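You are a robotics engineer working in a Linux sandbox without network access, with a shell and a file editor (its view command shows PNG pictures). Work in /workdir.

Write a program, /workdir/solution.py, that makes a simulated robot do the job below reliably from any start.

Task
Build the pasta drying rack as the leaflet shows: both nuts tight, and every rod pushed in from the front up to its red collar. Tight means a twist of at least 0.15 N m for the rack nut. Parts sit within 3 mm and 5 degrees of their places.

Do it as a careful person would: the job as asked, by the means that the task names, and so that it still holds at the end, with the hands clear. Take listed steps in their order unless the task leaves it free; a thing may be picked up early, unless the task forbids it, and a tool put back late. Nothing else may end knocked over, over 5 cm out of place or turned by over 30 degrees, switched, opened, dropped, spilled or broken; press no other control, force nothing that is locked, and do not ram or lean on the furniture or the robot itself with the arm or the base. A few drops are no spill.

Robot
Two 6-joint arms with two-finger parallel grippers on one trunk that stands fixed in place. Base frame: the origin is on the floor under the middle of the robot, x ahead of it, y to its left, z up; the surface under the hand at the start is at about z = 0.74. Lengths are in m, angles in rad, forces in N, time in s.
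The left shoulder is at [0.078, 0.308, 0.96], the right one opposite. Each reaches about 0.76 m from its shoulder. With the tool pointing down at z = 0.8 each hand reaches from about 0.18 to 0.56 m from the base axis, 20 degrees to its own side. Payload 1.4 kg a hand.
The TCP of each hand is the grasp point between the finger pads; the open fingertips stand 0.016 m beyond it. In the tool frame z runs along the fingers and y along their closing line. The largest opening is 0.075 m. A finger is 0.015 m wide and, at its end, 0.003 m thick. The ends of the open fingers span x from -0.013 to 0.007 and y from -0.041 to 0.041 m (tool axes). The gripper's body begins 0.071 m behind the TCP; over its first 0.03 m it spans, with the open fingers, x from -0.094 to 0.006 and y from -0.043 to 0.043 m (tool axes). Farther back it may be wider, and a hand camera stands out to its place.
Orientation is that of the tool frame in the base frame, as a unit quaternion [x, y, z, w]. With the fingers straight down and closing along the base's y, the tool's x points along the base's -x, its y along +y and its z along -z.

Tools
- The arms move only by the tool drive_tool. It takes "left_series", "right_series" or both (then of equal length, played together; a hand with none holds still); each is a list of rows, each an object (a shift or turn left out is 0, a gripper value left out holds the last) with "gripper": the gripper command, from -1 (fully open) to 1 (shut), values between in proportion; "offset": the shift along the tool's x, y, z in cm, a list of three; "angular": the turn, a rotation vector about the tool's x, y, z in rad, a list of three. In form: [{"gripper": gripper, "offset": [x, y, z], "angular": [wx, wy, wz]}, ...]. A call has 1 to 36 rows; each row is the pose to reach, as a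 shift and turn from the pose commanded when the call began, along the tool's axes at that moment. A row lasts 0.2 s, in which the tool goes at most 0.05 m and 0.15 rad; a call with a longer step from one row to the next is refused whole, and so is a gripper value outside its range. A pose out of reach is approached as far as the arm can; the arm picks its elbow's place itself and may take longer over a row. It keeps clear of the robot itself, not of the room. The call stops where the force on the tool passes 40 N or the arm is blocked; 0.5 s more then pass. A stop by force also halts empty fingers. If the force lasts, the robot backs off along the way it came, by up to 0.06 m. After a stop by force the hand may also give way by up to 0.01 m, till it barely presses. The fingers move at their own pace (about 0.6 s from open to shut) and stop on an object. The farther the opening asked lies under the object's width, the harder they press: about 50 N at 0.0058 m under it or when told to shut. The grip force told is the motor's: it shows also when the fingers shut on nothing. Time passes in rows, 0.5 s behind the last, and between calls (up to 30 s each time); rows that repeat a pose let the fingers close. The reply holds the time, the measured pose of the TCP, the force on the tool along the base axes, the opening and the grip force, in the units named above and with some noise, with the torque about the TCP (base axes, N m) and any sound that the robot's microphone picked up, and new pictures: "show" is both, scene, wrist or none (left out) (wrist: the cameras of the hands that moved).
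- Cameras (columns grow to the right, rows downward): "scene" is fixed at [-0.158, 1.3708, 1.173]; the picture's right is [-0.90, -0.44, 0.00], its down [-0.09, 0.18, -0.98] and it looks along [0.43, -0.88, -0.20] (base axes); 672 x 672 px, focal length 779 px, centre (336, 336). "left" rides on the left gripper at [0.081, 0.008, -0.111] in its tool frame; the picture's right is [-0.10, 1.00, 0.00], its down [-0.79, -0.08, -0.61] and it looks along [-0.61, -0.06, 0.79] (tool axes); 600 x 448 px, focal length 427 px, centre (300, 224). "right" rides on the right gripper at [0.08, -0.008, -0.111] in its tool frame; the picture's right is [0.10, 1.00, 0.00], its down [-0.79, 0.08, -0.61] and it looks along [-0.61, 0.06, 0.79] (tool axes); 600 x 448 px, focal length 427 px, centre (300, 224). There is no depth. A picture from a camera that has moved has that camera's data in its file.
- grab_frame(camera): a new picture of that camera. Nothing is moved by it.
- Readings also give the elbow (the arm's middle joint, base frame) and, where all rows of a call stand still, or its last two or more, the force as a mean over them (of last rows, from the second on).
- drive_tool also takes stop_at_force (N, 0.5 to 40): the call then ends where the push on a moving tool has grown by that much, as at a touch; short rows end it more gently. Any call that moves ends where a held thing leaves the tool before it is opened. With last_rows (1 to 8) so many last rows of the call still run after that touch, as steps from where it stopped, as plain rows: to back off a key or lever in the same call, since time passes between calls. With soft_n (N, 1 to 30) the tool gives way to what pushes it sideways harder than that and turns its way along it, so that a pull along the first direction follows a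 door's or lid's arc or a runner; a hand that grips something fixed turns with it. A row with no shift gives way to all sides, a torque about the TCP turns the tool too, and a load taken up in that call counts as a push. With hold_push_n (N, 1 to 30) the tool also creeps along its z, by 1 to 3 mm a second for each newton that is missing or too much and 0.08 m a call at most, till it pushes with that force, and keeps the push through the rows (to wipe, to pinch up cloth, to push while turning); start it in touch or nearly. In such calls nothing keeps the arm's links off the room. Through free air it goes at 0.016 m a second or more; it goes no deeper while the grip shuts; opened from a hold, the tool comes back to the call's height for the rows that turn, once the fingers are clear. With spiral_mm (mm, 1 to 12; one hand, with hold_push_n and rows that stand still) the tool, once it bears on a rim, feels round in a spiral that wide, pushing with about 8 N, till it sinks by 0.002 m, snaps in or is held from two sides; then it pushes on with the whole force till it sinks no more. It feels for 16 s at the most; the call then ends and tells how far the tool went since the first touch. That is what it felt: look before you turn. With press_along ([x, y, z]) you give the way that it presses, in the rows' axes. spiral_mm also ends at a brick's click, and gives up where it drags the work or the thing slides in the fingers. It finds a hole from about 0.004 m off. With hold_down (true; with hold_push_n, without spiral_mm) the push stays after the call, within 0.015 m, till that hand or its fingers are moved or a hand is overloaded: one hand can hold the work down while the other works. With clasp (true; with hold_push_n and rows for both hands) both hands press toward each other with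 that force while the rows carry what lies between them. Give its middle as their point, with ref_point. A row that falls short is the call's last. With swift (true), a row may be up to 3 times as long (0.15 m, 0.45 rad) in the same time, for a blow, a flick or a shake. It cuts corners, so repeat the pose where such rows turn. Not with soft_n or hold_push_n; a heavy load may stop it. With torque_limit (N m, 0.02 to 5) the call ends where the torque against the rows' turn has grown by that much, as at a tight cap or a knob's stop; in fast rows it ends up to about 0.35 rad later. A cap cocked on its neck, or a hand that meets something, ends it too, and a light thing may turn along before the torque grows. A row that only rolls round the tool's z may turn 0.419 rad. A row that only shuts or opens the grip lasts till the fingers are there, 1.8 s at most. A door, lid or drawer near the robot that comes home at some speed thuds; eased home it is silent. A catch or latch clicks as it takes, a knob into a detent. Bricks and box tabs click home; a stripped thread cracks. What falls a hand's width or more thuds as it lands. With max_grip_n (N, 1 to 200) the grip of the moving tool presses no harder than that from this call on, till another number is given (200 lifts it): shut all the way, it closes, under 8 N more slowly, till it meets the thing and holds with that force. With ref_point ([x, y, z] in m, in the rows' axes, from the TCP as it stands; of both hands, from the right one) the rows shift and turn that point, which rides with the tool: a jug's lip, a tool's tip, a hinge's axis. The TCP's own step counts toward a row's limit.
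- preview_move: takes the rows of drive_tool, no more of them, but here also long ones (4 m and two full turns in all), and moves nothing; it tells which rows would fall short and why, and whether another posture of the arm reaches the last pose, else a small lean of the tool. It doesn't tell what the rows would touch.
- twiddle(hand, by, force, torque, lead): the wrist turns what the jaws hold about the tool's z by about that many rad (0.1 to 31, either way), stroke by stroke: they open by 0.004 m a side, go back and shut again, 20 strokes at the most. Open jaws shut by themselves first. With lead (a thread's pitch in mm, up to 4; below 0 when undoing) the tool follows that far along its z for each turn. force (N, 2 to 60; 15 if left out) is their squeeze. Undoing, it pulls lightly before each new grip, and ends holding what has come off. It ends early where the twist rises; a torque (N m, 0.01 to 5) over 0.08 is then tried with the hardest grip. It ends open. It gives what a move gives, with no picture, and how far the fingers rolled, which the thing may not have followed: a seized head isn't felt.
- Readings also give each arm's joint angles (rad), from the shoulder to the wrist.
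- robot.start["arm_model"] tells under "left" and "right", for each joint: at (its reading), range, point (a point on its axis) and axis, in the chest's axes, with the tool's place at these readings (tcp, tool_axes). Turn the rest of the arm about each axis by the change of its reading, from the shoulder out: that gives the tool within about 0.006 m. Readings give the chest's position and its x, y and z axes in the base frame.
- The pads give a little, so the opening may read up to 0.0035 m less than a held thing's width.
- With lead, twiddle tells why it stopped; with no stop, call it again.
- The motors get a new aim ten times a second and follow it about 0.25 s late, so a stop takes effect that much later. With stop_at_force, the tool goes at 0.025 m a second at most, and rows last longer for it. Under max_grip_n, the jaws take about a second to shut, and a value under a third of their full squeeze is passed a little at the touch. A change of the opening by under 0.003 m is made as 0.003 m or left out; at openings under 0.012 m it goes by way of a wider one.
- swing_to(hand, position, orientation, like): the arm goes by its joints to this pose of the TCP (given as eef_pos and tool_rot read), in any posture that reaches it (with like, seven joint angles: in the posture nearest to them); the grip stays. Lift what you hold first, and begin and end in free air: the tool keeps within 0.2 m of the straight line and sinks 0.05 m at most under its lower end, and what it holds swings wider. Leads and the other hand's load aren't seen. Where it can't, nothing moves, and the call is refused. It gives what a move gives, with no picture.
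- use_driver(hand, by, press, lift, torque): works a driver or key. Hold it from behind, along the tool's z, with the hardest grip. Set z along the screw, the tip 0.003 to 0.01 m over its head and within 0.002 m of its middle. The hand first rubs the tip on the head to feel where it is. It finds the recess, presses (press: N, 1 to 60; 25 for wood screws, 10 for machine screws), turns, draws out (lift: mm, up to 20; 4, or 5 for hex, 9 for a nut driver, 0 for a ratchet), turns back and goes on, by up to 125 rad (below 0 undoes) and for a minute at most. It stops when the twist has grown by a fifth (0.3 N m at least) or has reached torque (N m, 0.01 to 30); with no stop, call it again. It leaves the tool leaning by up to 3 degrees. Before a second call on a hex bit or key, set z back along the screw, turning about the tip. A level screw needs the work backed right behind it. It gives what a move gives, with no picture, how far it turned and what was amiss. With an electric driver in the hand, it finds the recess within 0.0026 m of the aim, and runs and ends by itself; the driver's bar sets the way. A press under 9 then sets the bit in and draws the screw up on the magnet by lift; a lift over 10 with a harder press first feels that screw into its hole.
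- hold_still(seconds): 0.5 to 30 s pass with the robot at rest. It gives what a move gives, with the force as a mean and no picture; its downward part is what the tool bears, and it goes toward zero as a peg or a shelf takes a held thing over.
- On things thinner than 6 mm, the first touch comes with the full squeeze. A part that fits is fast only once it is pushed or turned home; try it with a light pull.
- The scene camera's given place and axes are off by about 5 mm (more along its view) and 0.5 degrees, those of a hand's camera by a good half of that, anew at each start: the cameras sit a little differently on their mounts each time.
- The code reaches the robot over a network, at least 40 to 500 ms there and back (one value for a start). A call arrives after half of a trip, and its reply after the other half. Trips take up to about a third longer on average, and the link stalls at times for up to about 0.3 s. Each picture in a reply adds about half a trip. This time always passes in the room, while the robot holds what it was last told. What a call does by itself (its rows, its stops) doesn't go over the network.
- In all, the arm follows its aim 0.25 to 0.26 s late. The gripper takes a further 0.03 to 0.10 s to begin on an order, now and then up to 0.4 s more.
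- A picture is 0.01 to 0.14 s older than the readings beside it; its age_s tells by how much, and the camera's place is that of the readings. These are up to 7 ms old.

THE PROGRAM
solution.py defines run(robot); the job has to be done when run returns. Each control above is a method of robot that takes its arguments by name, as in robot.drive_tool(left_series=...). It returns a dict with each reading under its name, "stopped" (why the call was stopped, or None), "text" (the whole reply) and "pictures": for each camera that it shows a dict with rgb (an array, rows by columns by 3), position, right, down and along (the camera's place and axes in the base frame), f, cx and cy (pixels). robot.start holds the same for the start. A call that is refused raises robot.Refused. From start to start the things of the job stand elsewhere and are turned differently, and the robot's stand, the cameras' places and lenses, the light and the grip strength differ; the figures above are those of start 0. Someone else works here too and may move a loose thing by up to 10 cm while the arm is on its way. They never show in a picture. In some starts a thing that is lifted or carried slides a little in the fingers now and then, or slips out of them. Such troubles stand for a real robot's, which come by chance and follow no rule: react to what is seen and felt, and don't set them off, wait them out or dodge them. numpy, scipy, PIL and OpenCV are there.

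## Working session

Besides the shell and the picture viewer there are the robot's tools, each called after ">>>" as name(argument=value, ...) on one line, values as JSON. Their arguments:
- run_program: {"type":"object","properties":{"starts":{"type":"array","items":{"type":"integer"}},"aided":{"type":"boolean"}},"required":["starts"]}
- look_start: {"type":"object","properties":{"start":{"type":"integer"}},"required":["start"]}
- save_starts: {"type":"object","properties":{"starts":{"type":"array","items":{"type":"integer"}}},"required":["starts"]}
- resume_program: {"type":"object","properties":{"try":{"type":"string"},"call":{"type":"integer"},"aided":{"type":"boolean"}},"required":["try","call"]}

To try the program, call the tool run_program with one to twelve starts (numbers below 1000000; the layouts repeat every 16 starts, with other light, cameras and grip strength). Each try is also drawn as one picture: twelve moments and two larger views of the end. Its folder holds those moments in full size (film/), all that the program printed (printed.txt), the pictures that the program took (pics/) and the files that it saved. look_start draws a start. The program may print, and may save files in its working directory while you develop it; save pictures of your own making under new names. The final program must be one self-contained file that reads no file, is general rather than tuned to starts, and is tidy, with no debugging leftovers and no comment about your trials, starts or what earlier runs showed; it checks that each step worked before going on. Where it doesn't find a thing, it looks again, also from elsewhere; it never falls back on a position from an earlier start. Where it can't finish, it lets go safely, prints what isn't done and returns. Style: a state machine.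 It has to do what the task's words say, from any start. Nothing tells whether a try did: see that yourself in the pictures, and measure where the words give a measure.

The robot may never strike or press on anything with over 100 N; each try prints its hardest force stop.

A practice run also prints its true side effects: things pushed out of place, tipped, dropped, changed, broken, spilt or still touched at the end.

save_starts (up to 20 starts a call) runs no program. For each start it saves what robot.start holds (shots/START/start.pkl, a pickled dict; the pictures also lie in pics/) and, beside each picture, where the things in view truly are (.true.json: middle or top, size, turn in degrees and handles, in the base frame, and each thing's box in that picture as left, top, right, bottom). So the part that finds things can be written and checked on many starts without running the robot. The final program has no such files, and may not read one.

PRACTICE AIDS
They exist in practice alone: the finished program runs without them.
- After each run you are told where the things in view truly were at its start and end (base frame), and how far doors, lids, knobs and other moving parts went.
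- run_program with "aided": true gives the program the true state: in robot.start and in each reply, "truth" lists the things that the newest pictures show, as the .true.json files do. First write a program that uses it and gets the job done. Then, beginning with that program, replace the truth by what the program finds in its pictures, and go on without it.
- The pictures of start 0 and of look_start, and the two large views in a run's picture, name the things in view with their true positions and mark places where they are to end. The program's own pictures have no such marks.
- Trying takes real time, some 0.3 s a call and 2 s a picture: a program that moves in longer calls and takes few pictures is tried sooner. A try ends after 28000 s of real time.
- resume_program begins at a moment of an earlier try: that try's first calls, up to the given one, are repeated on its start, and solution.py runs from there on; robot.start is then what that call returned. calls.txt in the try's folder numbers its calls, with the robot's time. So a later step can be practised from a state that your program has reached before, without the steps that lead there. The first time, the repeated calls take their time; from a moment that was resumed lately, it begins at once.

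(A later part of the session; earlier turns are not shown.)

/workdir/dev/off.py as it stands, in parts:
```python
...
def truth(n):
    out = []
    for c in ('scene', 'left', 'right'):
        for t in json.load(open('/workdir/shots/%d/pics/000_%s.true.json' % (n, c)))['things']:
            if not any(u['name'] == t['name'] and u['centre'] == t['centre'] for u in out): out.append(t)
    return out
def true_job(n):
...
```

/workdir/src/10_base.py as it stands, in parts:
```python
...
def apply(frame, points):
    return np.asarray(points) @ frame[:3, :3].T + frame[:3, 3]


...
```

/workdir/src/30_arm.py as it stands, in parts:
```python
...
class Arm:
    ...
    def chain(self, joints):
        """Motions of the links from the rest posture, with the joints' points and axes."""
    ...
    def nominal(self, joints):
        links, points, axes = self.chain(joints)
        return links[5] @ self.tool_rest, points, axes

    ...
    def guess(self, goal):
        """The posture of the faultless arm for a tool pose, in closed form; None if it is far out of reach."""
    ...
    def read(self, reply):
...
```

```bash
cd /workdir; cat src/60_skills.py
```

```text
# ---------------------------------------------------------------- grips

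# frame: the tool's pose in the part's axes; width: of the part there; opening: of the fingers on the way in.
Grip = namedtuple("Grip", "frame width opening cost")
BACK = pose((0, 0, -0.05))


def grips_of(kind):
    """The ways to hold a part, each for one of its symmetric poses."""
    if kind == "post":
        spots = [(POST_LENGTH - 0.02, 35, 0), (POST_LENGTH - 0.018, 25, 0.2), (POST_LENGTH - 0.025, 47, 0.2),
                 (POST_LENGTH - 0.03, 62, 0.6), (POST_LENGTH - 0.04, 80, 1.2), (0.09, 90, 2), (0.08, 115, 2.5)]
        return [Grip(pose(height * EZ, hand_axes(0, pitch * DEG)) @ pose(-shallow * EZ), POST_SIDE, 0.06,
                     cost + 200 * shallow) for height, pitch, cost in spots for shallow in (0, 0.008)[:1 + (pitch > 50)]]
    if kind == "beam":
        level = [Grip(pose(place * EX, hand_axes((yaw - 90) * DEG, np.pi / 2, roll * DEG)), BEAM_SIZE[2], 0.06,
                      abs(yaw) / 100 + 20 * abs(place))
                 for place in (0, -0.038, 0.038) for yaw in (0, -15, 15, -30, 30) for roll in (-90, 90)]
        above = [Grip(pose(rotation=turn(tip * DEG * EX))
                      @ pose((place, 0, 0.007 + abs(lean) / 15000 + abs(tip) / 2700), hand_axes(0, lean * DEG)),
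                      BEAM_SIZE[1], 0.048 if tip else 0.06, abs(lean - 10) / 40 + abs(tip) / 8 + 15 * abs(place + 0.05))
                 for place in (-0.05, -0.08, -0.015) for lean in (15, 0, 30, -15) for tip in (0, -12, 12, -22, 22)]
        return level + above
    if kind == "nut":
        return [Grip(pose((0, 0, 0.0105), hand_axes(0, pitch * DEG)) @ pose((0.002, 0, -0.0095)), 2 * NUT_RADIUS, 0.045,
                     abs(pitch - 30) / 30) for pitch in (0, 15, 30, 40)]
    return [Grip(pose((place, 0, 0.005), hand_axes(0, pitch * DEG)), 2 * ROD_RADIUS, 0.021,
                 abs(pitch - 30) / 30 + cost) for place, cost in ((-0.042, 0), (0.02, 1.5))
            for pitch in (30, 15, 42, 0, -20)]


def symmetries_of(kind):
    if kind == "beam":
        return [pose(rotation=turn(np.pi * axis)) for axis in (0 * EX, EZ, EX, EY)]
    axis, count = {"post": (EZ, 4), "nut": (EZ, 18), "rod": (EX, 12)}[kind]
    return [pose(rotation=turn(2 * np.pi * k / count * axis)) for k in range(count)]


# ---------------------------------------------------------------- moving, looking, taking

LYING = np.array([0.004, 0.004, 0.0001, 0.0002, 0.0002, 2 * DEG])
STANDING = np.array([0.004, 0.004, 0.0005, 0.005, 0.005, DEG])


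class Bench:
    """The skills that the steps of the job are made of."""
    # Poses of the left hand: TCP, then yaw, pitch and roll in degrees. The right hand mirrors them.
    HOME = ((0.25, 0.47, 1.0), 15, 10, 0)
    FIRST_VIEWS = [((0.27, 0.30, 0.98), -35, 15, 0), ((0.28, 0.15, 0.97), -10, 10, 0), ((0.33, 0.18, 0.98), -30, 40, 40)]

    def __init__(self, robot):
        self.robot = robot
        self.world = World(robot)
        self.arms = list(self.world.arms.values())
        self.base, self.beam, self.rest = (self.world.all(kind)[0] for kind in ("base", "beam", "rest"))
        self.posts, self.nuts, self.rods = (self.world.all(kind) for kind in ("post", "nut", "rod"))
        self.homes = {arm: self.posture(arm, self.HOME) for arm in self.arms}
        self.random = np.random.default_rng(0)

    # ---- motion

    @staticmethod
    def posture(arm, view):
        (x, y, z), yaw, pitch, roll = view
        axes = hand_axes(arm.sign * yaw * DEG, pitch * DEG, arm.sign * roll * DEG)
        return arm.solve(pose((x, arm.sign * y, z), axes))

    def held(self, arm):
        return next((part for part in self.world.known() if part.parent is arm), None)

    def follow(self, arm, path, opening=None, pace=1.0):
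        if path is None:
            raise Setback("a pose is out of the %s arm's reach" % arm.side)
        reply = arm.drive(path, opening, pace)
        if reply["stopped"]:
            raise Setback("the %s arm was stopped: %s" % (arm.side, reply["stopped"]))

    def go(self, arm, joints, opening=None):
        """Goes to a posture by a free way."""
        if joints is None:
            raise Setback("a pose is out of the %s arm's reach" % arm.side)
        widest = max(arm.opening, opening or 0)
        path = Space(self.world, arm, opening=widest).route(joints)
        if path is None and self.is_idle(arm.partner) and joints is not self.homes[arm]:
            self.park(arm.partner)
            path = Space(self.world, arm, opening=widest).route(joints)
        self.follow(arm, path, opening)
        if np.abs(arm.joints - joints).max() > 0.06:
            dbg('re-anchor', mm(arm.joints - joints))
            arm.command = arm.joints.copy()
            self.follow(arm, [joints])

    def glide(self, arm, *goals, pace=0.6):
        """Goes in straight lines."""
        self.follow(arm, arm.line(goals), pace=pace)

    def is_idle(self, arm):
        return self.held(arm) is None and not arm.engaged

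    def park(self, arm):
        if np.abs(arm.joints - self.homes[arm]).max() > 0.1:
            self.go(arm, self.homes[arm], None if self.held(arm) else 0.07)

    def make_room(self, arm, postures):
        if self.is_idle(arm.partner) and Space(self.world, arm).partner_gap(postures) < 0.03:
            self.park(arm.partner)

    def reach(self, space, tools, least=0.001):
        """Postures for a run of tool poses and a cost for their awkwardness, or None."""
        postures = []
        for tool in tools:
            postures.append(space.arm.solve(tool, postures[-1] if postures else None, margin=0.05))
            if postures[-1] is None:
                return None
        if not all(space.gap(joints) > least for joints in postures):
            return None
        slack = np.minimum(postures - space.arm.limits[:, 0], space.arm.limits[:, 1] - postures).min(0)
        return postures, float(np.maximum(0, [0.3, 0.3, 0.9, 0.25, 0.5, 0.3] - slack).sum() * 4)

    def room(self, arm, opening=None, carried=(), ignore=()):
        """The space as it will be with the other arm parked."""
        others = [part for part in self.world.known() if isinstance(part.parent, Arm)]
        return Space(self.world, arm, list(ignore) + others, list(carried), opening, self.homes[arm.partner])

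    # ---- looking

    def watch(self, arm, target, postures=(), elevation=30, distance=0.22, facing=None):
        """Takes a picture of a place, from the side of facing if that can be, clear of the other arm's postures."""
        world = self.world
        spaces = [Space(world, arm, opening=0.07, partner_at=joints) for joints in [None, *postures]]
        near = heading(arm.points[0] - target)
        wanted = near if facing is None else heading(facing)
        options = itertools.product(near + np.arange(-100, 101, 12.5) * DEG, (10, 22, 35, 50, 65), (0, 0.05, 0.11, 0.19))
        for azimuth, rise, farther in sorted(options, key=lambda o: abs(wrap(o[0] - wanted)) * 1.5
                                             + abs(o[1] - elevation) / 25 + o[2] / 0.08):
            eye = target + (distance + farther) * (turn(azimuth * EZ) @ turn(-rise * DEG * EY))[:, 0]
            axes = hand_axes(azimuth + np.pi, (62 - rise) * DEG)
            joints = arm.solve(pose(eye - axes @ arm.seat[:3, 3], axes), margin=0.06)
            if joints is None or not spaces[0].in_sight(eye, target):
                continue
            path = all(space.gap(joints) > 0.018 for space in spaces) and spaces[0].route(joints)
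            if path:
                self.follow(arm, path, 0.07)
                return world.look(arm.side)
        return None

    def track(self, camera, spreads):
        """Looks, allowing that some parts have shifted by their spreads, or by much more if they fit badly."""
        world = self.world
        picture = world.grab(camera)
        for part, spread in spreads.items():
            world.loosen(part, spread)
        world.update(picture)
        for part in spreads:
            if part.expected > 10 and part.share() < 0.45:
                world.recover(picture, part)
        return picture

    def find_base(self, plan):
        score, place, yaw = plan.bar(plan.evidence("brown", TABLE + 0.024), *BASE_SIZE[:2])
        dbg('base', score, place)
        if score > 0.5:
            yaw = np.pi / 2 + wrap(yaw - np.pi / 2, np.pi)
            self.world.put(self.base, flat(*place, TABLE + BASE_SIZE[2] / 2, yaw), LYING * [5, 5, 1, 1, 1, 2])

    def admit(self, kind, frame, spread, plan, least=0.45):
        """Takes a guess for a missing part if its outline is there and it is not a known one."""
        world = self.world
        part = next((part for part in world.all(kind) if part.frame is None), None)
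        others = [world.where(other)[:3, 3] for other in world.all(kind) if other.frame is not None]
        apart = 0.012 if kind == "rod" else 0.024
        if part and all(norm(other - frame[:3, 3]) > apart for other in others):
            share = world.trial(part, frame, spread, plan.pictures)
            dbg('admit', kind, frame[:2, 3], dg(heading(frame[:3, 0])), '%.2f' % share, part.expected)
            if share < least or any(norm(other - world.where(part)[:3, 3]) < apart for other in others):
                world.forget(part)

    def find_parts(self, plan):
        missing = {part.kind for part in self.world.parts if part.frame is None}
        if "post" in missing:
            layers = np.array([plan.evidence("wood", TABLE + height) for height in (0.04, 0.065, 0.09, 0.13, 0.17)])
            for a, b in itertools.combinations(plan.spots((layers.min(0) + layers.mean(0)) / 2, 0.012, 0.2)[:4], 2):
                if abs(norm(a - b) - 0.18) < 0.02:
                    yaw = heading(a - b)
                    for place in (a, b):
                        self.admit("post", flat(*place, TABLE + REST_SIZE[2], yaw), STANDING, plan)
                    self.admit("rest", flat(*(a + b) / 2, TABLE + REST_SIZE[2] / 2, yaw), LYING, plan)
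        if "beam" in missing:
            score, place, yaw = plan.bar(plan.evidence("wood", TABLE + 0.018), *BEAM_SIZE[:2])
            if score > 0.6:
                self.admit("beam", flat(*place, TABLE + BEAM_SIZE[2] / 2, yaw), LYING, plan)
        if "nut" in missing:
            for place in plan.spots(plan.evidence("green", TABLE + 0.014), 0.012, 0.0):
                self.admit("nut", flat(*place, TABLE, 0), LYING, plan)
        if "rod" in missing:
            wood = np.maximum(plan.evidence("wood", ROD_LEVEL), plan.evidence("red", ROD_LEVEL))
            collar = (COLLAR_BACK + COLLAR_FRONT) / 2
            for place in plan.spots(plan.evidence("red", ROD_LEVEL), 0.005, -0.5):
                near = place + np.array(list(itertools.product((-0.002, 0, 0.002), repeat=2)))
                score, place, yaw = plan.bar(wood, 2 * ROD_HALF, ROD_RADIUS, near, -collar)
                if score > 0.6:
                    self.admit("rod", flat(*place, ROD_LEVEL, yaw) @ pose(-collar * EX),
                               [0.003, 0.003, 0.0003, 0.002, 0.002, 2 * DEG], plan)

    def missing(self):
        return [part for part in self.world.parts if part.frame is None and part is not self.rest]

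    def first_look(self):
        """Finds the base, and with it the gross errors of the arms; then the posts, which stand in their way."""
        world = self.world
        for arm in self.arms:
            self.go(arm, self.homes[arm], 0.07)
        pictures = [world.grab("scene")]
        for arm in self.arms:
            self.go(arm, self.posture(arm, self.FIRST_VIEWS[0]))
            pictures.append(world.grab(arm.side))
        self.find_base(Map(pictures))
        for picture in pictures:
            world.update(picture)
        pictures = []
        for arm in self.arms:
            for view in self.FIRST_VIEWS[1:] + self.FIRST_VIEWS[:1]:
                self.go(arm, self.posture(arm, view))
                pictures.append(world.look(arm.side))
            self.park(arm)
        pictures.append(world.look("scene"))
        self.find_parts(Map(pictures))
        return pictures

    def search(self, pictures, around, tries=16):
        """Looks over the table, least seen places near around first, till no part is missing."""
        places = np.array(list(itertools.product((0.25, 0.36, 0.47, 0.58), np.arange(-0.55, 0.56, 0.11))))
        remote = np.linalg.norm(places[:, None] - np.array(around)[:, :2], axis=2).min(1) / 0.25
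        for _ in range(tries):
            if not self.missing():
                return
            best = np.argmin(Map(pictures).views(places) + remote)
            remote[best] += 1
            for arm in sorted(filter(self.is_idle, self.arms), key=lambda arm: -arm.sign * places[best, 1]):
                picture = self.watch(arm, np.r_[places[best], TABLE], elevation=65, distance=0.3)
                if picture:
                    pictures.append(picture)
                    self.find_parts(Map(pictures))
                    break

    # ---- taking

    def pick_options(self, part, choices):
        """Those of the choices (cost, arm, grip) in which the part can be taken where it is, best first."""
        frame, options = self.world.where(part), []
        spaces = {(arm, grip.opening): self.room(arm, grip.opening) for _, arm, grip in choices}
        for cost, arm, grip in sorted(choices, key=lambda choice: choice[0]):
            if len(options) >= 4 and cost > sorted(option[0] for option in options)[3]:
                break
            for symmetry in symmetries_of(part.kind):
                tool = frame @ symmetry @ grip.frame
                if tool[2, 2] > 0.1 or (part.kind != "beam" and abs(tool[2, 1]) > 0.2):
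                    continue
                found = self.reach(spaces[arm, grip.opening], [tool, tool @ BACK])
                if found and arm.solve(shifted(tool, 0.05 * EZ), found[0][0]) is not None:
                    options.append((cost + found[1], arm, grip, symmetry))
        return sorted(options, key=lambda option: option[0])

    def plan_hand_over(self, giver, tool, grip_frame, part, choices):
        """A posture of the giver, whose tool is now so turned, at which the other hand can take the part in
        one of the choices; with that grip and symmetry. None if there is none."""
        taker, options = giver.partner, []
        pairs = [(cost, grip, symmetry, inverse(grip_frame) @ symmetry @ grip.frame)
                 for cost, arm, grip in choices if arm is taker for symmetry in symmetries_of(part.kind)]
        pairs = [pair for pair in pairs if norm(pair[3][:3, 3]) > 0.035 and pair[3][2, 2] < 0.6]
        carrying = self.room(giver, carried=[(part, inverse(grip_frame))], opening=0.06)
        for count in range(6000 if pairs else 0):
            if len(options) >= 5 or (options and count > 1500):
                break
            cost, grip, symmetry, between = pairs[int(len(pairs) * self.random.random() ** 2)]
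            twist = self.random.normal(0, 1, 3) * np.array([0.15, 0.15, 0.5]) * (1 + count / 500)
            meeting = pose(self.random.uniform((0.27, -0.18, 0.84), (0.5, 0.18, 1.1)), turn(twist) @ tool[:3, :3])
            if taker.guess(meeting @ between) is None or giver.guess(meeting @ BACK) is None:
                continue
            given = self.reach(carrying, [meeting], 0.025)
            if given and giver.solve(meeting @ BACK, given[0][0]) is not None:
                space = Space(self.world, taker, [part], [], grip.opening, given[0][0])
                space.add(part, meeting @ inverse(grip_frame))
                taken = self.reach(space, [meeting @ between, meeting @ between @ BACK], 0.004)
                if taken:
                    options.append((cost + given[1] + taken[1] + norm(twist[:2]), given[0][0], grip, symmetry))
        dbg('hand-over options', len(options), count if pairs else None, [round(o[0], 2) for o in options])
        return min(options, key=lambda option: option[0])[1:] if options else None

    def confirm(self, arm, part):
        """Looks at a part that is about to be taken; it may have been moved."""
        lying = not isinstance(part.parent, Arm)
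        self.track(arm.side, {part: np.array([1, 1, 0, 0, 0, 5] if lying else [1, 1, 1, 5, 5, 5]) * 0.0005})
        dbg('confirm', part.kind, part.matched, part.expected)
        if part.expected > 12 and part.share() < 0.25:
            raise Setback("the %s is not where it was" % part.kind)

    def grasp(self, arm, part, grip, symmetry):
        world = self.world
        world.relabel(part, symmetry)

        def goal():
            return world.where(part) @ grip.frame

        postures = [arm.solve(goal() @ BACK), arm.solve(goal())]
        self.make_room(arm, [joints for joints in postures if joints is not None])
        self.go(arm, postures[0], grip.opening)
        self.confirm(arm, part)
        self.glide(arm, goal() @ pose((0, 0, -0.025)))
        self.confirm(arm, part)
        arm.engaged = True
        self.glide(arm, goal() @ pose((0, 0, -0.015)), goal(), pace=0.4)
        arm.settle(goal(), close=0.0013, square=0.03, tries=3)
        width = arm.set_fingers(0)
        dbg('grasp', part.kind, arm.side, 'width', mm(width), 'miss', mm((inverse(goal()) @ arm.tool())[:3, 3]))
        if not -0.005 < width - grip.width < 0.009:
            raise Setback("the %s hand did not get hold of the %s" % (arm.side, part.kind))
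        giver, place = part.parent, world.where(part)
        frame = shifted(place, arm.tool()[:3, 1] * ((arm.tool()[:3, 3] - goal()[:3, 3]) @ arm.tool()[:3, 1]))
        world.put(part, frame, [0.0012] * 3 + [0.025] * 3, arm)
        arm.load, arm.grip, arm.engaged = MASS[part.kind], grip, False
        if isinstance(giver, Arm):
            self.let_go(giver, 0.06)
        else:
            self.glide(arm, shifted(arm.tool(), 0.05 * EZ), pace=0.4)
        self.check_hold(arm)

    def check_hold(self, arm):
        part = self.held(arm)
        if arm.opening < 0.5 * arm.grip.width:
            self.world.forget(part)
            arm.load = 0
            raise Setback("the %s slipped out of the %s hand" % (part.kind, arm.side))
        self.track(arm.side, {part: np.array([0.0005] * 3 + [0.005] * 3)})

    def let_go(self, arm, opening, away=BACK):
        arm.load, arm.engaged = 0, True
        arm.set_fingers(opening)
        self.glide(arm, arm.tool() @ away)
        arm.engaged = False

    def fetch(self, part, finals):
        """Gets the part into one of the final grips (cost, arm, grip), from hand to hand if need be."""
        finals = sorted(finals, key=lambda choice: choice[0])
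        every = sorted(((grip.cost, arm, grip) for arm in self.arms for grip in grips_of(part.kind)),
                       key=lambda choice: choice[0])
        plan = None
        if not isinstance(part.parent, Arm):
            options = self.pick_options(part, finals)
            if not options:
                options = [option for arm in self.arms
                           for option in self.pick_options(part, [choice for choice in every if choice[1] is arm])[:3]]
                if not options:
                    raise Setback("the %s is out of reach" % part.kind)
                for option in sorted(options, key=lambda option: option[0]):
                    tool = self.world.where(part) @ option[3] @ option[2].frame
                    plan = self.plan_hand_over(option[1], tool, option[2].frame, part, finals)
                    if plan:
                        options = [option]
                        break
            dbg('fetch', part.kind, options[0][1].side, 'cost %.2f' % options[0][0], mm(options[0][2].frame[:3, 3]))
            self.grasp(options[0][1], part, *options[0][2:])
        for _ in range(3):
            giver = part.parent
            if any(arm is giver and np.allclose(grip.frame, giver.grip.frame) for _, arm, grip in finals):
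                return giver
            grip_frame = inverse(part.frame)
            plan = (plan or self.plan_hand_over(giver, giver.tool(), grip_frame, part, finals)
                    or self.plan_hand_over(giver, giver.tool(), grip_frame, part, every))
            if plan is None:
                break
            self.make_room(giver, plan[:1])
            self.go(giver, plan[0])
            self.check_hold(giver)
            self.track("scene", {part: np.zeros(6)})
            self.grasp(giver.partner, part, *plan[1:])
            plan = None
        raise Setback("no grip on the %s lets it be put in" % part.kind)
```

```bash
cd /workdir; cat src/70_job.py; for f in dev/build.sh dev/devwrap.py dev/hooks.py dev/xl.py dev/x5.py dev/off.py dev/pl1.py dev/ed.py dev/rep.py; do echo "#### $f"; cat $f; done
```

```text
# ---------------------------------------------------------------- the job

SLIDE = np.array([0.0003] * 3 + [0.004] * 3)
NUDGED = np.array([0.0002, 0.0002, 0, 0, 0, 0.001])


class Job(Bench):
    """The leaflet's steps as a state machine: each state does a piece of work and names the next state."""

    def survey(self):
        pictures = self.first_look()
        if self.base.frame is not None:
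            frame = self.world.where(self.base)
            self.search(pictures, apply(frame, [(end * 0.33, out, 0) for end in (-1, 1) for out in (-0.04, 0.13)]))

    def final_grips(self, part, seat, way, grips, turns=(np.eye(4),)):
        """The grips (cost, arm, grip) in which a hand can bring the part to its seat along way and draw back."""
        finals = []
        for arm, grip in itertools.product(self.arms, grips):
            space, costs = self.room(arm, grip.opening, ignore=[part]), []
            for symmetry in turns:
                tool = seat @ symmetry @ grip.frame
                found = self.reach(space, [tool, shifted(tool, -way), tool @ BACK], 0.003)
                costs += [found[1]] if found else []
            finals += [(grip.cost + min(costs), arm, grip)] if costs else []
        return finals

    def sight(self, arm, part, points, postures, elevation, facings):
        """Has the other hand and the room's camera look till the held part's place against the rack is sure."""
        world = self.world
        self.track("scene", {part: SLIDE, self.base: NUDGED})
        for count, facing in enumerate(facings):
            doubts = [norm(world.doubt(part, self.base, point)[:3]) for point in points]
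            dbg('doubts', mm(doubts))
            if count and max(doubts) < 0.0008:
                break
            self.watch(arm.partner, points[int(np.argmax(doubts))], postures, elevation, facing=facing)
            if part.expected > 10 and part.share() < 0.45:
                self.track(arm.partner.side, {part: SLIDE})

    def feed(self, arm, goal, way, point, limit, step=0.006):
        """Works the tool to goal along way, pushing harder while it does not get on. Returns what is left."""
        force, left = 0.0, np.inf
        while force <= limit:
            now = (goal[:3, 3] - arm.tool()[:3, 3]) @ way
            dbg('   feed left', mm(now), 'force', force, arm.force)
            if now < 0.0005:
                break
            force += 2.5 if now > left - 0.25 * step else 0
            left = now
            joints = arm.solve(shifted(goal, -way * max(0, left - step)), arm.joints, margin=0.01)
            if joints is None or arm.lean(joints, force * way, point, 2)["stopped"]:
                break
        return (goal[:3, 3] - arm.tool()[:3, 3]) @ way

    # ---- posts

    def socket(self, end):
        return self.world.where(self.base) @ pose((end * HALF_SPAN, 0, BASE_SIZE[2] / 2))

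    def fit_post(self):
        world = self.world
        taken = [np.sign(post.frame[0, 3]) for post in self.posts if post.placed]
        loose = [post for post in self.posts if not post.placed]
        end = next(end for end in (1, -1) if end not in taken)
        post = min(loose, key=lambda post: norm(world.where(post)[:3, 3] - self.socket(end)[:3, 3]))
        turns = symmetries_of("post")
        arm = self.fetch(post, self.final_grips(post, self.socket(end), -0.04 * EZ, grips_of("post"), turns))
        space = self.room(arm, arm.grip.opening)
        ways = [(self.reach(space, [self.socket(end) @ symmetry @ pose(height * EZ) @ inverse(post.frame)
                                    for height in (0, 0.035)], -0.005), symmetry) for symmetry in turns]
        (postures, _), symmetry = min((way for way in ways if way[0]), key=lambda way: way[0][1])

        def goal(height):
            return shifted(self.socket(end) @ symmetry, height * EZ) @ inverse(post.frame)

        def tip_miss():
            return apply(inverse(self.socket(end)) @ world.where(post), -TENON_LENGTH * EZ)

        self.make_room(arm, postures)
        self.go(arm, postures[1])
        self.check_hold(arm)
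        arm.engaged = True
        rim = self.socket(end)[:3, 3] + 0.012 * EZ
        across = apply(self.socket(end), [(-end, 0.3, 0), (-0.3 * end, 1, 0), (-end, -0.5, 0)]) - rim
        self.sight(arm, post, [rim], postures, 35, across)
        for attempt in range(5):
            for _ in range(3):
                self.glide(arm, goal(TENON_LENGTH + 0.005), pace=0.3)
                arm.settle(goal(TENON_LENGTH + 0.005), self.socket(end)[:3, 3] + 0.005 * EZ)
                self.track(arm.partner.side, {post: SLIDE / 2})
                dbg('post tip', mm(tip_miss()))
                if norm(tip_miss()[:2]) < 0.0012:
                    break
            left = self.feed(arm, goal(0), -EZ, self.socket(end)[:3, 3], 8)
            if left < 0.003:
                break
            self.track(arm.partner.side, {post: SLIDE * 3, self.base: NUDGED * 3})
            dbg('post stuck', mm(left), mm(tip_miss()))
        else:
            raise Setback("the post does not go into its socket")
        arm.lean(arm.joints, -12 * EZ, self.socket(end)[:3, 3])
        arm.lean(arm.joints, 0 * EZ)
        world.put(post, self.socket(end) @ symmetry, [0.0003, 0.0003, 0.0005, 0.01, 0.01, 0.01], self.base)
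        self.let_go(arm, 0.06)
        for camera in (arm.partner.side, arm.side, "scene"):
            self.track(camera, {post: np.zeros(6), self.base: NUDGED})
        dbg('post in', mm(post.frame[:3, 3]), dg(rotvec(post.frame[:3, :3] @ symmetry[:3, :3].T)))
        post.placed = True

    # ---- beam

    def beam_seat(self):
        right, left = sorted((apply(self.world.where(post), POST_LENGTH * EZ) for post in self.posts),
                             key=lambda top: top[1])
        return flat(*((left + right) / 2 + BEAM_SIZE[2] / 2 * EZ), heading(left - right))

    def fit_beam(self):
        world, beam = self.world, self.beam
        grips = [grip for grip in grips_of("beam") if grip.width == BEAM_SIZE[2]]
        arm = self.fetch(beam, self.final_grips(beam, self.beam_seat(), -0.06 * EZ, grips))

        def goal(height):
            return shifted(self.beam_seat(), height * EZ) @ inverse(beam.frame)

        def tips():
            return apply(self.beam_seat(), [(end * HALF_SPAN, 0, STUD_LENGTH - BEAM_SIZE[2] / 2) for end in (-1, 1)])

        def misses():
            return apply(world.where(beam), [(end * HALF_SPAN, 0, -BEAM_SIZE[2] / 2) for end in (-1, 1)]) - tips()

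        postures = [arm.solve(goal(height)) for height in (0, STUD_LENGTH + 0.018)]
        self.make_room(arm, postures)
        self.go(arm, postures[1])
        self.check_hold(arm)
        arm.engaged = True
        self.sight(arm, beam, tips(), postures, 15, [None, -EX, arm.sign * -EY])
        for attempt in range(5):
            for _ in range(3):
                self.glide(arm, goal(STUD_LENGTH + 0.006), pace=0.3)
                arm.settle(goal(STUD_LENGTH + 0.006), square=0.006)
                self.track(arm.partner.side, {beam: SLIDE / 2})
                self.track("scene", {})
                dbg('beam misses', mm(misses()).ravel())
                if np.linalg.norm(misses()[:, :2], axis=1).max() < 0.0016:
                    break
            left = self.feed(arm, goal(0), -EZ, None, 8)
            dbg('beam misses', mm(misses()).ravel())
            if left < 0.003:
                break
            self.track(arm.partner.side, {beam: SLIDE * 3, self.base: NUDGED * 3})
            dbg('beam stuck', mm(left), mm(misses()).ravel())
        else:
            raise Setback("the beam does not go over the studs")
        arm.lean(arm.joints, 0 * EZ)
        world.put(beam, self.beam_seat(), [0.001, 0.001, 0.0005, 0.01, 0.003, 0.004], self.base)
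        self.let_go(arm, 0.06)
        for camera in (arm.partner.side, arm.side, "scene"):
            self.track(camera, {beam: np.zeros(6), self.base: NUDGED})
        dbg('beam on', mm(beam.frame[:3, 3]), dg(rotvec(beam.frame[:3, :3])))
        beam.placed = True
#### dev/build.sh
#!/bin/bash
# build.sh final | dev [extra files]
cd /workdir
if [ "$1" = final ]; then cat src/*.py > solution.py; else shift; cat src/*.py dev/devwrap.py "$@" > solution.py; fi
python3 -m py_compile solution.py && wc -l solution.py
#### dev/devwrap.py


# ---------------------------------------------------------------- DEV ONLY
import pickle, os, sys, traceback, time
np.set_printoptions(precision=4, suppress=True, linewidth=170)
_LOG = []
def dbg(*a):
    with open('dbg.txt', 'a') as f: print(*a, file=f)
def mm(v): return (np.asarray(v) * 1000).round(1)
def dg(v): return np.degrees(v).round(2)
class Rec:
    def __init__(s, r):
        s._r = r; s.Refused = r.Refused; s.start = r.start; s.n = 0; s.last = r.start; s.truth = {}
        _LOG.append(('start', None, s._pack(r.start)))
    def _pack(s, rep):
        for t in rep.get('truth', []): s.truth.setdefault(t['name'], [])
        out = dict(rep)
        out['pictures'] = {c: dict(p, rgb=cv2.imencode('.png', p['rgb'], [cv2.IMWRITE_PNG_COMPRESSION, 1])[1]) for c, p in rep.get('pictures', {}).items()}
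        return out
    def __getattr__(s, name):
        if name.startswith('_'): raise AttributeError(name)
        def f(**kw):
            rep = getattr(s._r, name)(**kw); s.n += 1; s.last = rep
            _LOG.append((name, kw, s._pack(rep)))
            head = rep['text'].split('clock:')[0].strip()
            if name != 'grab_frame' and (rep.get('stopped') or head or 'sound' in rep['text']):
                dbg('   [call %d %s t=%s] stopped=%s | %s | %s' % (s.n, name, rep.get('clock'), rep.get('stopped'), head, [l for l in rep['text'].split('\n') if 'sound' in l]))
            return rep
        return f
    def __getstate__(s): return {'n': s.n}
    def __setstate__(s, d): s.__dict__.update(d)
def dump_job(job, name):
    class P(pickle.Pickler):
        def reducer_override(self, o):
            if isinstance(o, type) and o.__name__ in globals() and globals()[o.__name__] is o: return getattr, (_NS(), o.__name__)
            if isinstance(o, _NS): return __import__, ('_solns',)
            return NotImplemented
    with open('%s.job' % name, 'wb') as f: P(f).dump(job)
class _NS: pass
def load_job(path, robot):
    import types
    m = types.ModuleType('_solns'); m.__dict__.update(globals()); sys.modules['_solns'] = m
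    job = pickle.load(open(path, 'rb')); robot.n = job.robot.n
    job.robot = job.world.robot = robot
    for side, arm in job.world.arms.items(): arm.robot = robot; arm.errors = job.world.state[job.world.blocks[side]]
    return job
_run = globals().get('run')
def run(robot):
    r = Rec(robot); t0 = time.time()
    try: (globals().get('dev_main') or _run)(r)
    except Exception: dbg(traceback.format_exc()); print(traceback.format_exc()[-600:])
    finally:
        pickle.dump(_LOG, open('log.pkl', 'wb')); dbg('real s', round(time.time() - t0), 'calls', r.n)
#### dev/hooks.py

_update = World.update
_PICN = [0]
def draw_fit(world, picture, S=1):
    im = cv2.resize(np.clip(picture.image, 0, 255).astype(np.uint8), None, fx=S, fy=S, interpolation=cv2.INTER_CUBIC)
    cs, _ = cv2.findContours((picture.depth < 5).astype(np.uint8), cv2.RETR_LIST, cv2.CHAIN_APPROX_SIMPLE)
    cv2.drawContours(im, [c * S for c in cs], -1, (0, 120, 255), 1)
    frames = {part: world.where(part) for part in world.known()}
    for part in world.known():
        for pixels, depths, normals, shape, _ in world.edge_points(picture, part, frames):
            off, sc = picture.find_edges(pixels, depths, normals, shape, 3)
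            for u, ok in zip(pixels, ((sc > 0.2) & (np.abs(off) < 1.5)).any(1)):
                cv2.circle(im, tuple(np.round(((u + 0.5) * S - 0.5) * 16).astype(int).tolist()), int(10 * S), (0, 255, 0) if ok else (255, 0, 255), -1, cv2.LINE_AA, 4)
    return im
def _upd(self, picture):
    before = picture.frame.copy(); t0 = time.process_time()
    _update(self, picture)
    d = difference(picture.frame, before)
    agg = {}
    for p in self.known():
        if p.expected: agg.setdefault(p.kind, []).append('%d/%d' % (p.matched, p.expected))
    _PICN[0] += 1
    dbg('  pic %d c%d %s jump %s %s %.1fs' % (_PICN[0], self.robot.n, picture.camera, mm(d[:3]), dg(d[3:]), time.process_time() - t0), ' '.join(k + ':' + ','.join(v) for k, v in agg.items()))
    os.makedirs('fit', exist_ok=True); cv2.imwrite('fit/%03d.jpg' % _PICN[0], draw_fit(self, picture)[..., ::-1], [cv2.IMWRITE_JPEG_QUALITY, 92])
World.update = _upd
def truth_report(job, kinds=None):
    names = {'base': 'rack base', 'beam': 'rack beam', 'post': 'rack post', 'nut': 'rack nut', 'rod': 'drying rod', 'rest': 'post rest'}
    tr = job.robot.last.get('truth', [])
    for p in job.world.known():
        if kinds and p.kind not in kinds: continue
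        T = job.world.where(p); c = apply(T, {'post': (0, 0, 0.104), 'nut': (0, 0, 0.01)}.get(p.kind, (0, 0, 0)))
        cand = [t for t in tr if t['name'] == names[p.kind]]
        if cand:
            t = min(cand, key=lambda t: norm(c - t['centre']))
            dbg('   truth', p.kind, t['centre'], t['yaw'], t['tilt'], 'est-true', mm(c - t['centre']), 'yaw', dg(heading(T[:3, 0])))
        else: dbg('   est', p.kind, c)
#### dev/xl.py

def aim_camera(arm, target, azimuth, elevation, distance, below=10):
    """tool pose that puts the camera at azimuth/elevation (deg) from target"""
    way = np.array([np.cos(azimuth * DEG) * np.cos(elevation * DEG), np.sin(azimuth * DEG) * np.cos(elevation * DEG), np.sin(elevation * DEG)])
    axes = hand_axes(azimuth * DEG + np.pi, (90 - elevation + below - 37.7) * DEG)
    return pose(np.array(target) + distance * way - axes @ arm.camera_seat()[:3, 3], axes)
def watch(job, arm, target, azimuth, elevation=20, distance=0.22, below=10):
    best = None
    for da in (0, -10, 10, -20, 20, -35, 35, -50, 50):
        for de in (0, 10, -10, 20):
            for dd in (0, 0.04, 0.08, 0.13):
                q = arm.solve(aim_camera(arm, target, azimuth + da, elevation + de, distance + dd, below))
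                cost = abs(da) / 20 + abs(de) / 15 + dd / 0.04
                if q is not None and (best is None or cost < best[0]) and Space(job.world, arm).gap(q) > 0.02: best = cost, q, (da, de, dd)
    dbg('watch', best and best[2])
    job.go(arm, best[1]); return job.world.look(arm.side)
def hold(job, arm, part, spread=(0.001, 0.001, 0.001, 0.02, 0.02, 0.02)):
    job.world.put(part, job.world.where(part), np.array(spread), arm)
def tr(job, name):
    for t in job.robot.last.get('truth', []):
        if name in t['name']: dbg('   T', {k: v for k, v in t.items() if k not in ('box', 'size')})
def st(arm, tag=''):
    T = arm.tool(); dbg(tag, 'c%d' % arm.robot.n, arm.side, 'tcp', mm(T[:3, 3]), 'lag', mm(arm.command - arm.joints), 'F', arm.force, 'T', arm.torque, 'open', mm(arm.opening))
#### dev/x5.py

def dev_main(robot):
    job = Job(robot); job.survey(); dbg('missing', [p.kind for p in job.missing()]); dump_job(job, 'c%d' % robot.n)
    for step in (job.fit_post, job.fit_post, job.fit_beam):
        dbg('=====', step.__name__, robot.n); step(); dump_job(job, 'c%d' % robot.n)
    job.world.look('scene'); truth_report(job, ('base', 'post', 'beam'))
#### dev/off.py
"""offline helpers: exec the sources, build a Job with true part poses for a saved start"""
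import glob, json, pickle, sys
for f in sorted(glob.glob('/workdir/src/*.py')): exec(compile(open(f).read(), f, 'exec'))
np.set_printoptions(precision=4, suppress=True, linewidth=170)
def dbg(*a): pass
def mm(v): return (np.asarray(v) * 1000).round(1)
def dg(v): return np.degrees(v).round(1)
class Fake:
    def __init__(s, n): s.start = pickle.load(open('/workdir/shots/%d/start.pkl' % n, 'rb'))
def truth(n):
    out = []
    for c in ('scene', 'left', 'right'):
        for t in json.load(open('/workdir/shots/%d/pics/000_%s.true.json' % (n, c)))['things']:
            if not any(u['name'] == t['name'] and u['centre'] == t['centre'] for u in out): out.append(t)
    return out
def true_job(n):
    job = Job(Fake(n)); w = job.world; z = np.zeros(6)
    for t in truth(n):
        c, yaw = t['centre'], t['yaw'] * DEG
        k = {'rack base': 'base', 'rack beam': 'beam', 'rack post': 'post', 'rack nut': 'nut', 'drying rod': 'rod', 'post rest': 'rest'}.get(t['name'])
        if not k: continue
        p = next(p for p in w.all(k) if p.frame is None)
        if k in ('base', 'beam', 'rest'): yaw = np.pi / 2 + wrap(yaw - np.pi / 2, np.pi)
        if k == 'rod': yaw = wrap(yaw + np.pi / 2, np.pi)
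        w.put(p, flat(c[0], c[1], {'post': 0.766, 'nut': 0.74}.get(k, c[2]), yaw), z)
    return job
#### dev/pl1.py
exec(open('/workdir/dev/off.py').read())
import time
def dbg(*a): print('     ', *a)
for n in map(int, sys.argv[1:]):
    job = true_job(n); w = job.world; t0 = time.time()
    for a in job.arms: a.joints = job.homes[a]
    for end in (1, -1):
        post = min([p for p in job.posts if not p.placed], key=lambda post: norm(w.where(post)[:3, 3] - job.socket(end)[:3, 3]))
        f = job.final_grips(post, job.socket(end), -0.04 * EZ, grips_of('post'), symmetries_of('post')); o = job.pick_options(post, f)
        print(n, 'post', end, len(f), [(round(c, 2), a.side, g.cost) for c, a, g, s in o[:3]], '%.1fs' % (time.time() - t0))
        w.put(post, job.socket(end), np.zeros(6), job.base); post.placed = True
    f = sorted(job.final_grips(job.beam, job.beam_seat(), -0.06 * EZ, [g for g in grips_of('beam') if g.width == BEAM_SIZE[2]]), key=lambda c: c[0])
    o = sorted([x for a in job.arms for x in job.pick_options(job.beam, [(g.cost, a, g) for g in grips_of('beam')])[:3]], key=lambda c: c[0])
    print(n, 'beam', len(f), [(round(c, 2), a.side, mm(g.frame[:3, 3]).tolist()) for c, a, g, s in o[:3]], '%.1fs' % (time.time() - t0))
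    for c, a, g, s in o:
        p = job.plan_hand_over(a, w.where(job.beam) @ s @ g.frame, g.frame, job.beam, f)
        if p: T = a.true(p[0])[0] @ inverse(g.frame); print('   plan', a.side, T[:3, 3], 'beam axis', T[:3, 0], 'up', T[:3, 2], '%.1fs' % (time.time() - t0)); break
#### dev/ed.py
def sub(path, old, new, count=1):
    s = open(path).read(); assert old in s, (path, old); open(path, 'w').write(s.replace(old, new, count))
def between(path, a, b, new):
    s = open(path).read(); i = s.index(a); j = s.index(b, i) if b else len(s); open(path, 'w').write(s[:i] + new + s[j:])
#### dev/rep.py
"""offline replay helpers"""
exec(open('/workdir/dev/off.py').read())
_src = open('/workdir/dev/devwrap.py').read().split("_run = globals")[0]; exec(_src)
exec(open('/workdir/dev/hooks.py').read().split('def _upd')[0])
def dbg(*a): print(*a)
class NoRobot: n = 0
def pic_of(log, i):
    for c, p in log[i][2]['pictures'].items(): return Picture(c, dict(p, rgb=cv2.imdecode(p['rgb'], 1)))
def regrab(w, log, i):
    for name, kw, rep in log[:i][::-1]:
        if 'left_eef_pos' in rep:
            for a in w.arms.values(): a.read(rep)
            break
    p = pic_of(log, i); w.age(); w.locate(p); w.mask(p); return p
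def counts(w): return ' '.join('%s:%d/%d' % (p.kind, p.matched, p.expected) for p in w.known() if p.expected)
```

View /workdir/start0/pics/000_scene.png

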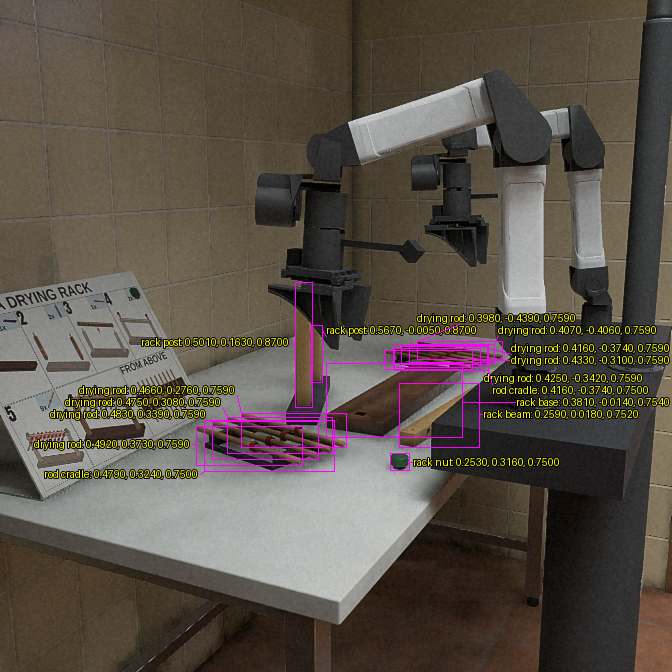

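```bash
cd /workdir; ls; ls runs; cat > /tmp/lay.py <<'E'
exec(open('/workdir/dev/off.py').read())
for n in range(16):
    t = truth(n); s = ''
    for k in ('rack base','rack beam','post rest','rack nut'):
        s += ' | '.join('%s(%.3f,%.3f,%d)' % (k.split()[1][:2], x['centre'][0], x['centre'][1], x['yaw']) for x in t if x['name']==k) + '  '
    r = np.array([x['centre'][:2]+[x['yaw']] for x in t if x['name']=='drying rod'])
    for sg in (1,-1):
        q = r[r[:,1]*sg>0.1]
        if len(q): s += ' rods%d(%.3f,%.3f,%d)' % (len(q), *q.mean(0))
    print(n, s)
E
python3 /tmp/lay.py
```

```text
__pycache__
dev
pics
runs
shots
solution.py
src
start0
002_start1
003_start0
004_start0
004_start3
005_start0
005_start15
006_start0
007_start0
007_start7
007_start9
008_start0
009_start0
0 ba(0.381,-0.014,89)  be(0.259,0.018,-95)    nu(0.253,0.316,-93)   rods4(0.479,0.324,-105) rods5(0.416,-0.374,-105)
1 ba(0.381,0.093,-89)  be(0.247,0.085,-86)    nu(0.214,0.418,84) | nu(0.211,-0.165,-74)   rods4(0.374,0.483,-61) rods5(0.415,-0.274,-101)
2 ba(0.447,0.044,-91)  be(0.286,0.026,-94)    nu(0.326,0.309,-125) | nu(0.341,-0.247,-88)   rods4(0.465,0.423,-98) rods5(0.506,-0.307,-87)
3 ba(0.475,0.031,-89)  be(0.368,0.031,-85)    nu(0.329,0.300,-79) | nu(0.313,-0.265,-97)   rods4(0.548,0.368,-90) rods5(0.496,-0.321,-82)
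4 ba(0.470,0.021,-85)  be(0.323,0.028,95)    nu(0.344,0.312,-88) | nu(0.389,-0.234,46)   rods4(0.519,0.350,-94) rods5(0.473,-0.380,-91)
5 ba(0.368,0.140,-90)  be(0.243,0.123,-100)    nu(0.198,0.451,-92) | nu(0.251,-0.180,-77)   rods4(0.379,0.498,-79) rods5(0.421,-0.205,-106)
6 ba(0.395,0.039,-92)  be(0.263,0.085,-101)    nu(0.227,0.335,-93) | nu(0.279,-0.170,-102)   rods4(0.382,0.415,-73) rods5(0.413,-0.322,-92)
7 ba(0.377,-0.053,-101)  be(0.607,-0.143,-83)    nu(0.230,0.258,-68) | nu(0.218,-0.356,-121)   rods4(0.434,0.292,-82) rods5(0.394,-0.417,-91)
8 ba(0.392,0.006,-86)  be(0.246,0.007,-90)  re(0.548,-0.036,-86)  nu(0.291,0.293,-115) | nu(0.266,-0.250,-114)   rods4(0.481,0.374,-84) rods5(0.481,-0.338,-107)
9 ba(0.442,0.152,94)  be(0.303,0.150,-91)  re(0.618,0.124,-110)  nu(0.288,0.450,-78) | nu(0.297,-0.151,-102)   rods4(0.466,0.505,-80) rods5(0.474,-0.205,-101)
10 ba(0.474,0.030,-89)  be(0.373,-0.021,-91)    nu(0.375,0.220,28) | nu(0.375,-0.291,158)   rods4(0.533,0.368,-89) rods5(0.571,-0.349,-101)
11 ba(0.471,0.001,-88)  be(0.345,-0.023,-98)    nu(0.315,0.245,73) | nu(0.361,-0.328,-60)   rods4(0.540,0.333,-103) rods5(0.560,-0.347,-71)
12 ba(0.383,0.125,91)  be(0.239,0.098,-91)  re(0.531,0.037,-109)  nu(0.260,0.415,-112)   rods4(0.421,0.444,-96) rods5(0.418,-0.234,-100)
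13 ba(0.373,0.001,-87)  be(0.229,0.007,-90)    nu(0.234,0.292,-71)   rods4(0.415,0.383,-108) rods5(0.393,-0.347,-91)
14 ba(0.498,0.167,-91)  be(0.337,0.121,-97)  re(0.640,0.071,-96)  nu(0.386,0.420,-89) | nu(0.410,-0.140,-98)   rods4(0.548,0.514,-82) rods5(0.550,-0.226,-111)
15 ba(0.508,-0.013,-89)  be(0.356,-0.005,-95)    nu(0.373,0.258,-109) | nu(0.353,-0.294,-152)   rods4(0.562,0.361,-104) rods5(0.567,-0.379,-100)
```

```bash
cd /workdir; cat > dev/pl2.py <<'E'
exec(open('/workdir/dev/off.py').read())
import time, collections
job = true_job(0); w = job.world
for a in job.arms: a.joints = job.homes[a]; print(a.limits.T, a.points, a.wrist)
# closed-form guess check
arm = job.arms[0]; rng = np.random.default_rng(1); bad = []
for i in range(400):
    q = rng.uniform(arm.limits[:,0]+0.05, arm.limits[:,1]-0.05); T = arm.nominal(q)[0]
    g = arm.guess(T)
    if g is None or np.abs(g-q).max() > 0.05:
        W = apply(arm.chain(q)[0][5], arm.wrist) - arm.points[0]
        rad = W[:2] @ [np.cos(q[0]), np.sin(q[0])]
        bad.append((rad, g is None, *q))
bad = np.array(bad); print(len(bad)); print(bad[bad[:,0]>0][:12])
E
python3 dev/pl2.py
```

```text
[[-2.5831 -1.5359  0.0349 -1.5359  0.0349 -2.0595]
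 [ 3.0194  2.0595  3.0543  1.5359  3.1067  2.0595]] [[0.0599 0.3    0.9191]
 [0.0783 0.3078 0.96  ]
 [0.1043 0.3187 1.2225]
 [0.3361 0.4168 1.2051]
 [0.3729 0.4323 1.1313]
 [0.3365 0.4174 1.0958]] [0.3365 0.4169 1.1311]
[[-2.5831 -1.5359  0.0349 -1.5359  0.0349 -2.0595]
 [ 3.0194  2.0595  3.0543  1.5359  3.1067  2.0595]] [[ 0.0599 -0.3     0.9191]
 [ 0.0781 -0.2917  0.96  ]
 [ 0.0969 -0.2832  1.2232]
 [ 0.325  -0.18    1.2539]
 [ 0.3616 -0.1635  1.1802]
 [ 0.3257 -0.1795  1.1446]] [ 0.3255 -0.1798  1.1799]
106
[[ 0.0496  1.     -1.0251 -1.4611  1.97    0.6535  2.568  -0.8766]
 [ 0.0025  1.      2.041  -1.2667  2.4949 -0.997   1.1998 -0.7365]
 [ 0.174   1.      1.271  -0.8617  1.2417 -1.4686  0.865  -0.3167]
 [ 0.2048  1.      1.3071 -1.0361  1.1833 -0.235   2.0611 -0.1771]
 [ 0.1661  1.     -1.9293 -0.7755  0.9135 -0.5524  1.0152  0.3083]
 [ 0.1049  0.     -0.4339  0.2751  0.1337 -0.0191  2.9723 -0.8622]
 [ 0.2647  0.     -0.5373  1.1734  0.1622 -0.1581  1.19   -0.0921]
 [ 0.0464  0.     -2.28   -0.8748  0.6449  0.1099  1.4253  1.8379]
 [ 0.0291  1.     -1.8832 -0.2266  0.3581  0.2958  0.8587 -0.9471]
 [ 0.2722  1.      2.0132 -1.2697  0.3564  1.3765  2.3237 -0.6517]
 [ 0.177   0.     -2.1738 -1.3035  0.7021 -1.0763  3.0084 -1.9984]
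 [ 0.3034  0.      0.5138  1.7507  0.0909 -1.0036  2.2252 -0.4241]]
```

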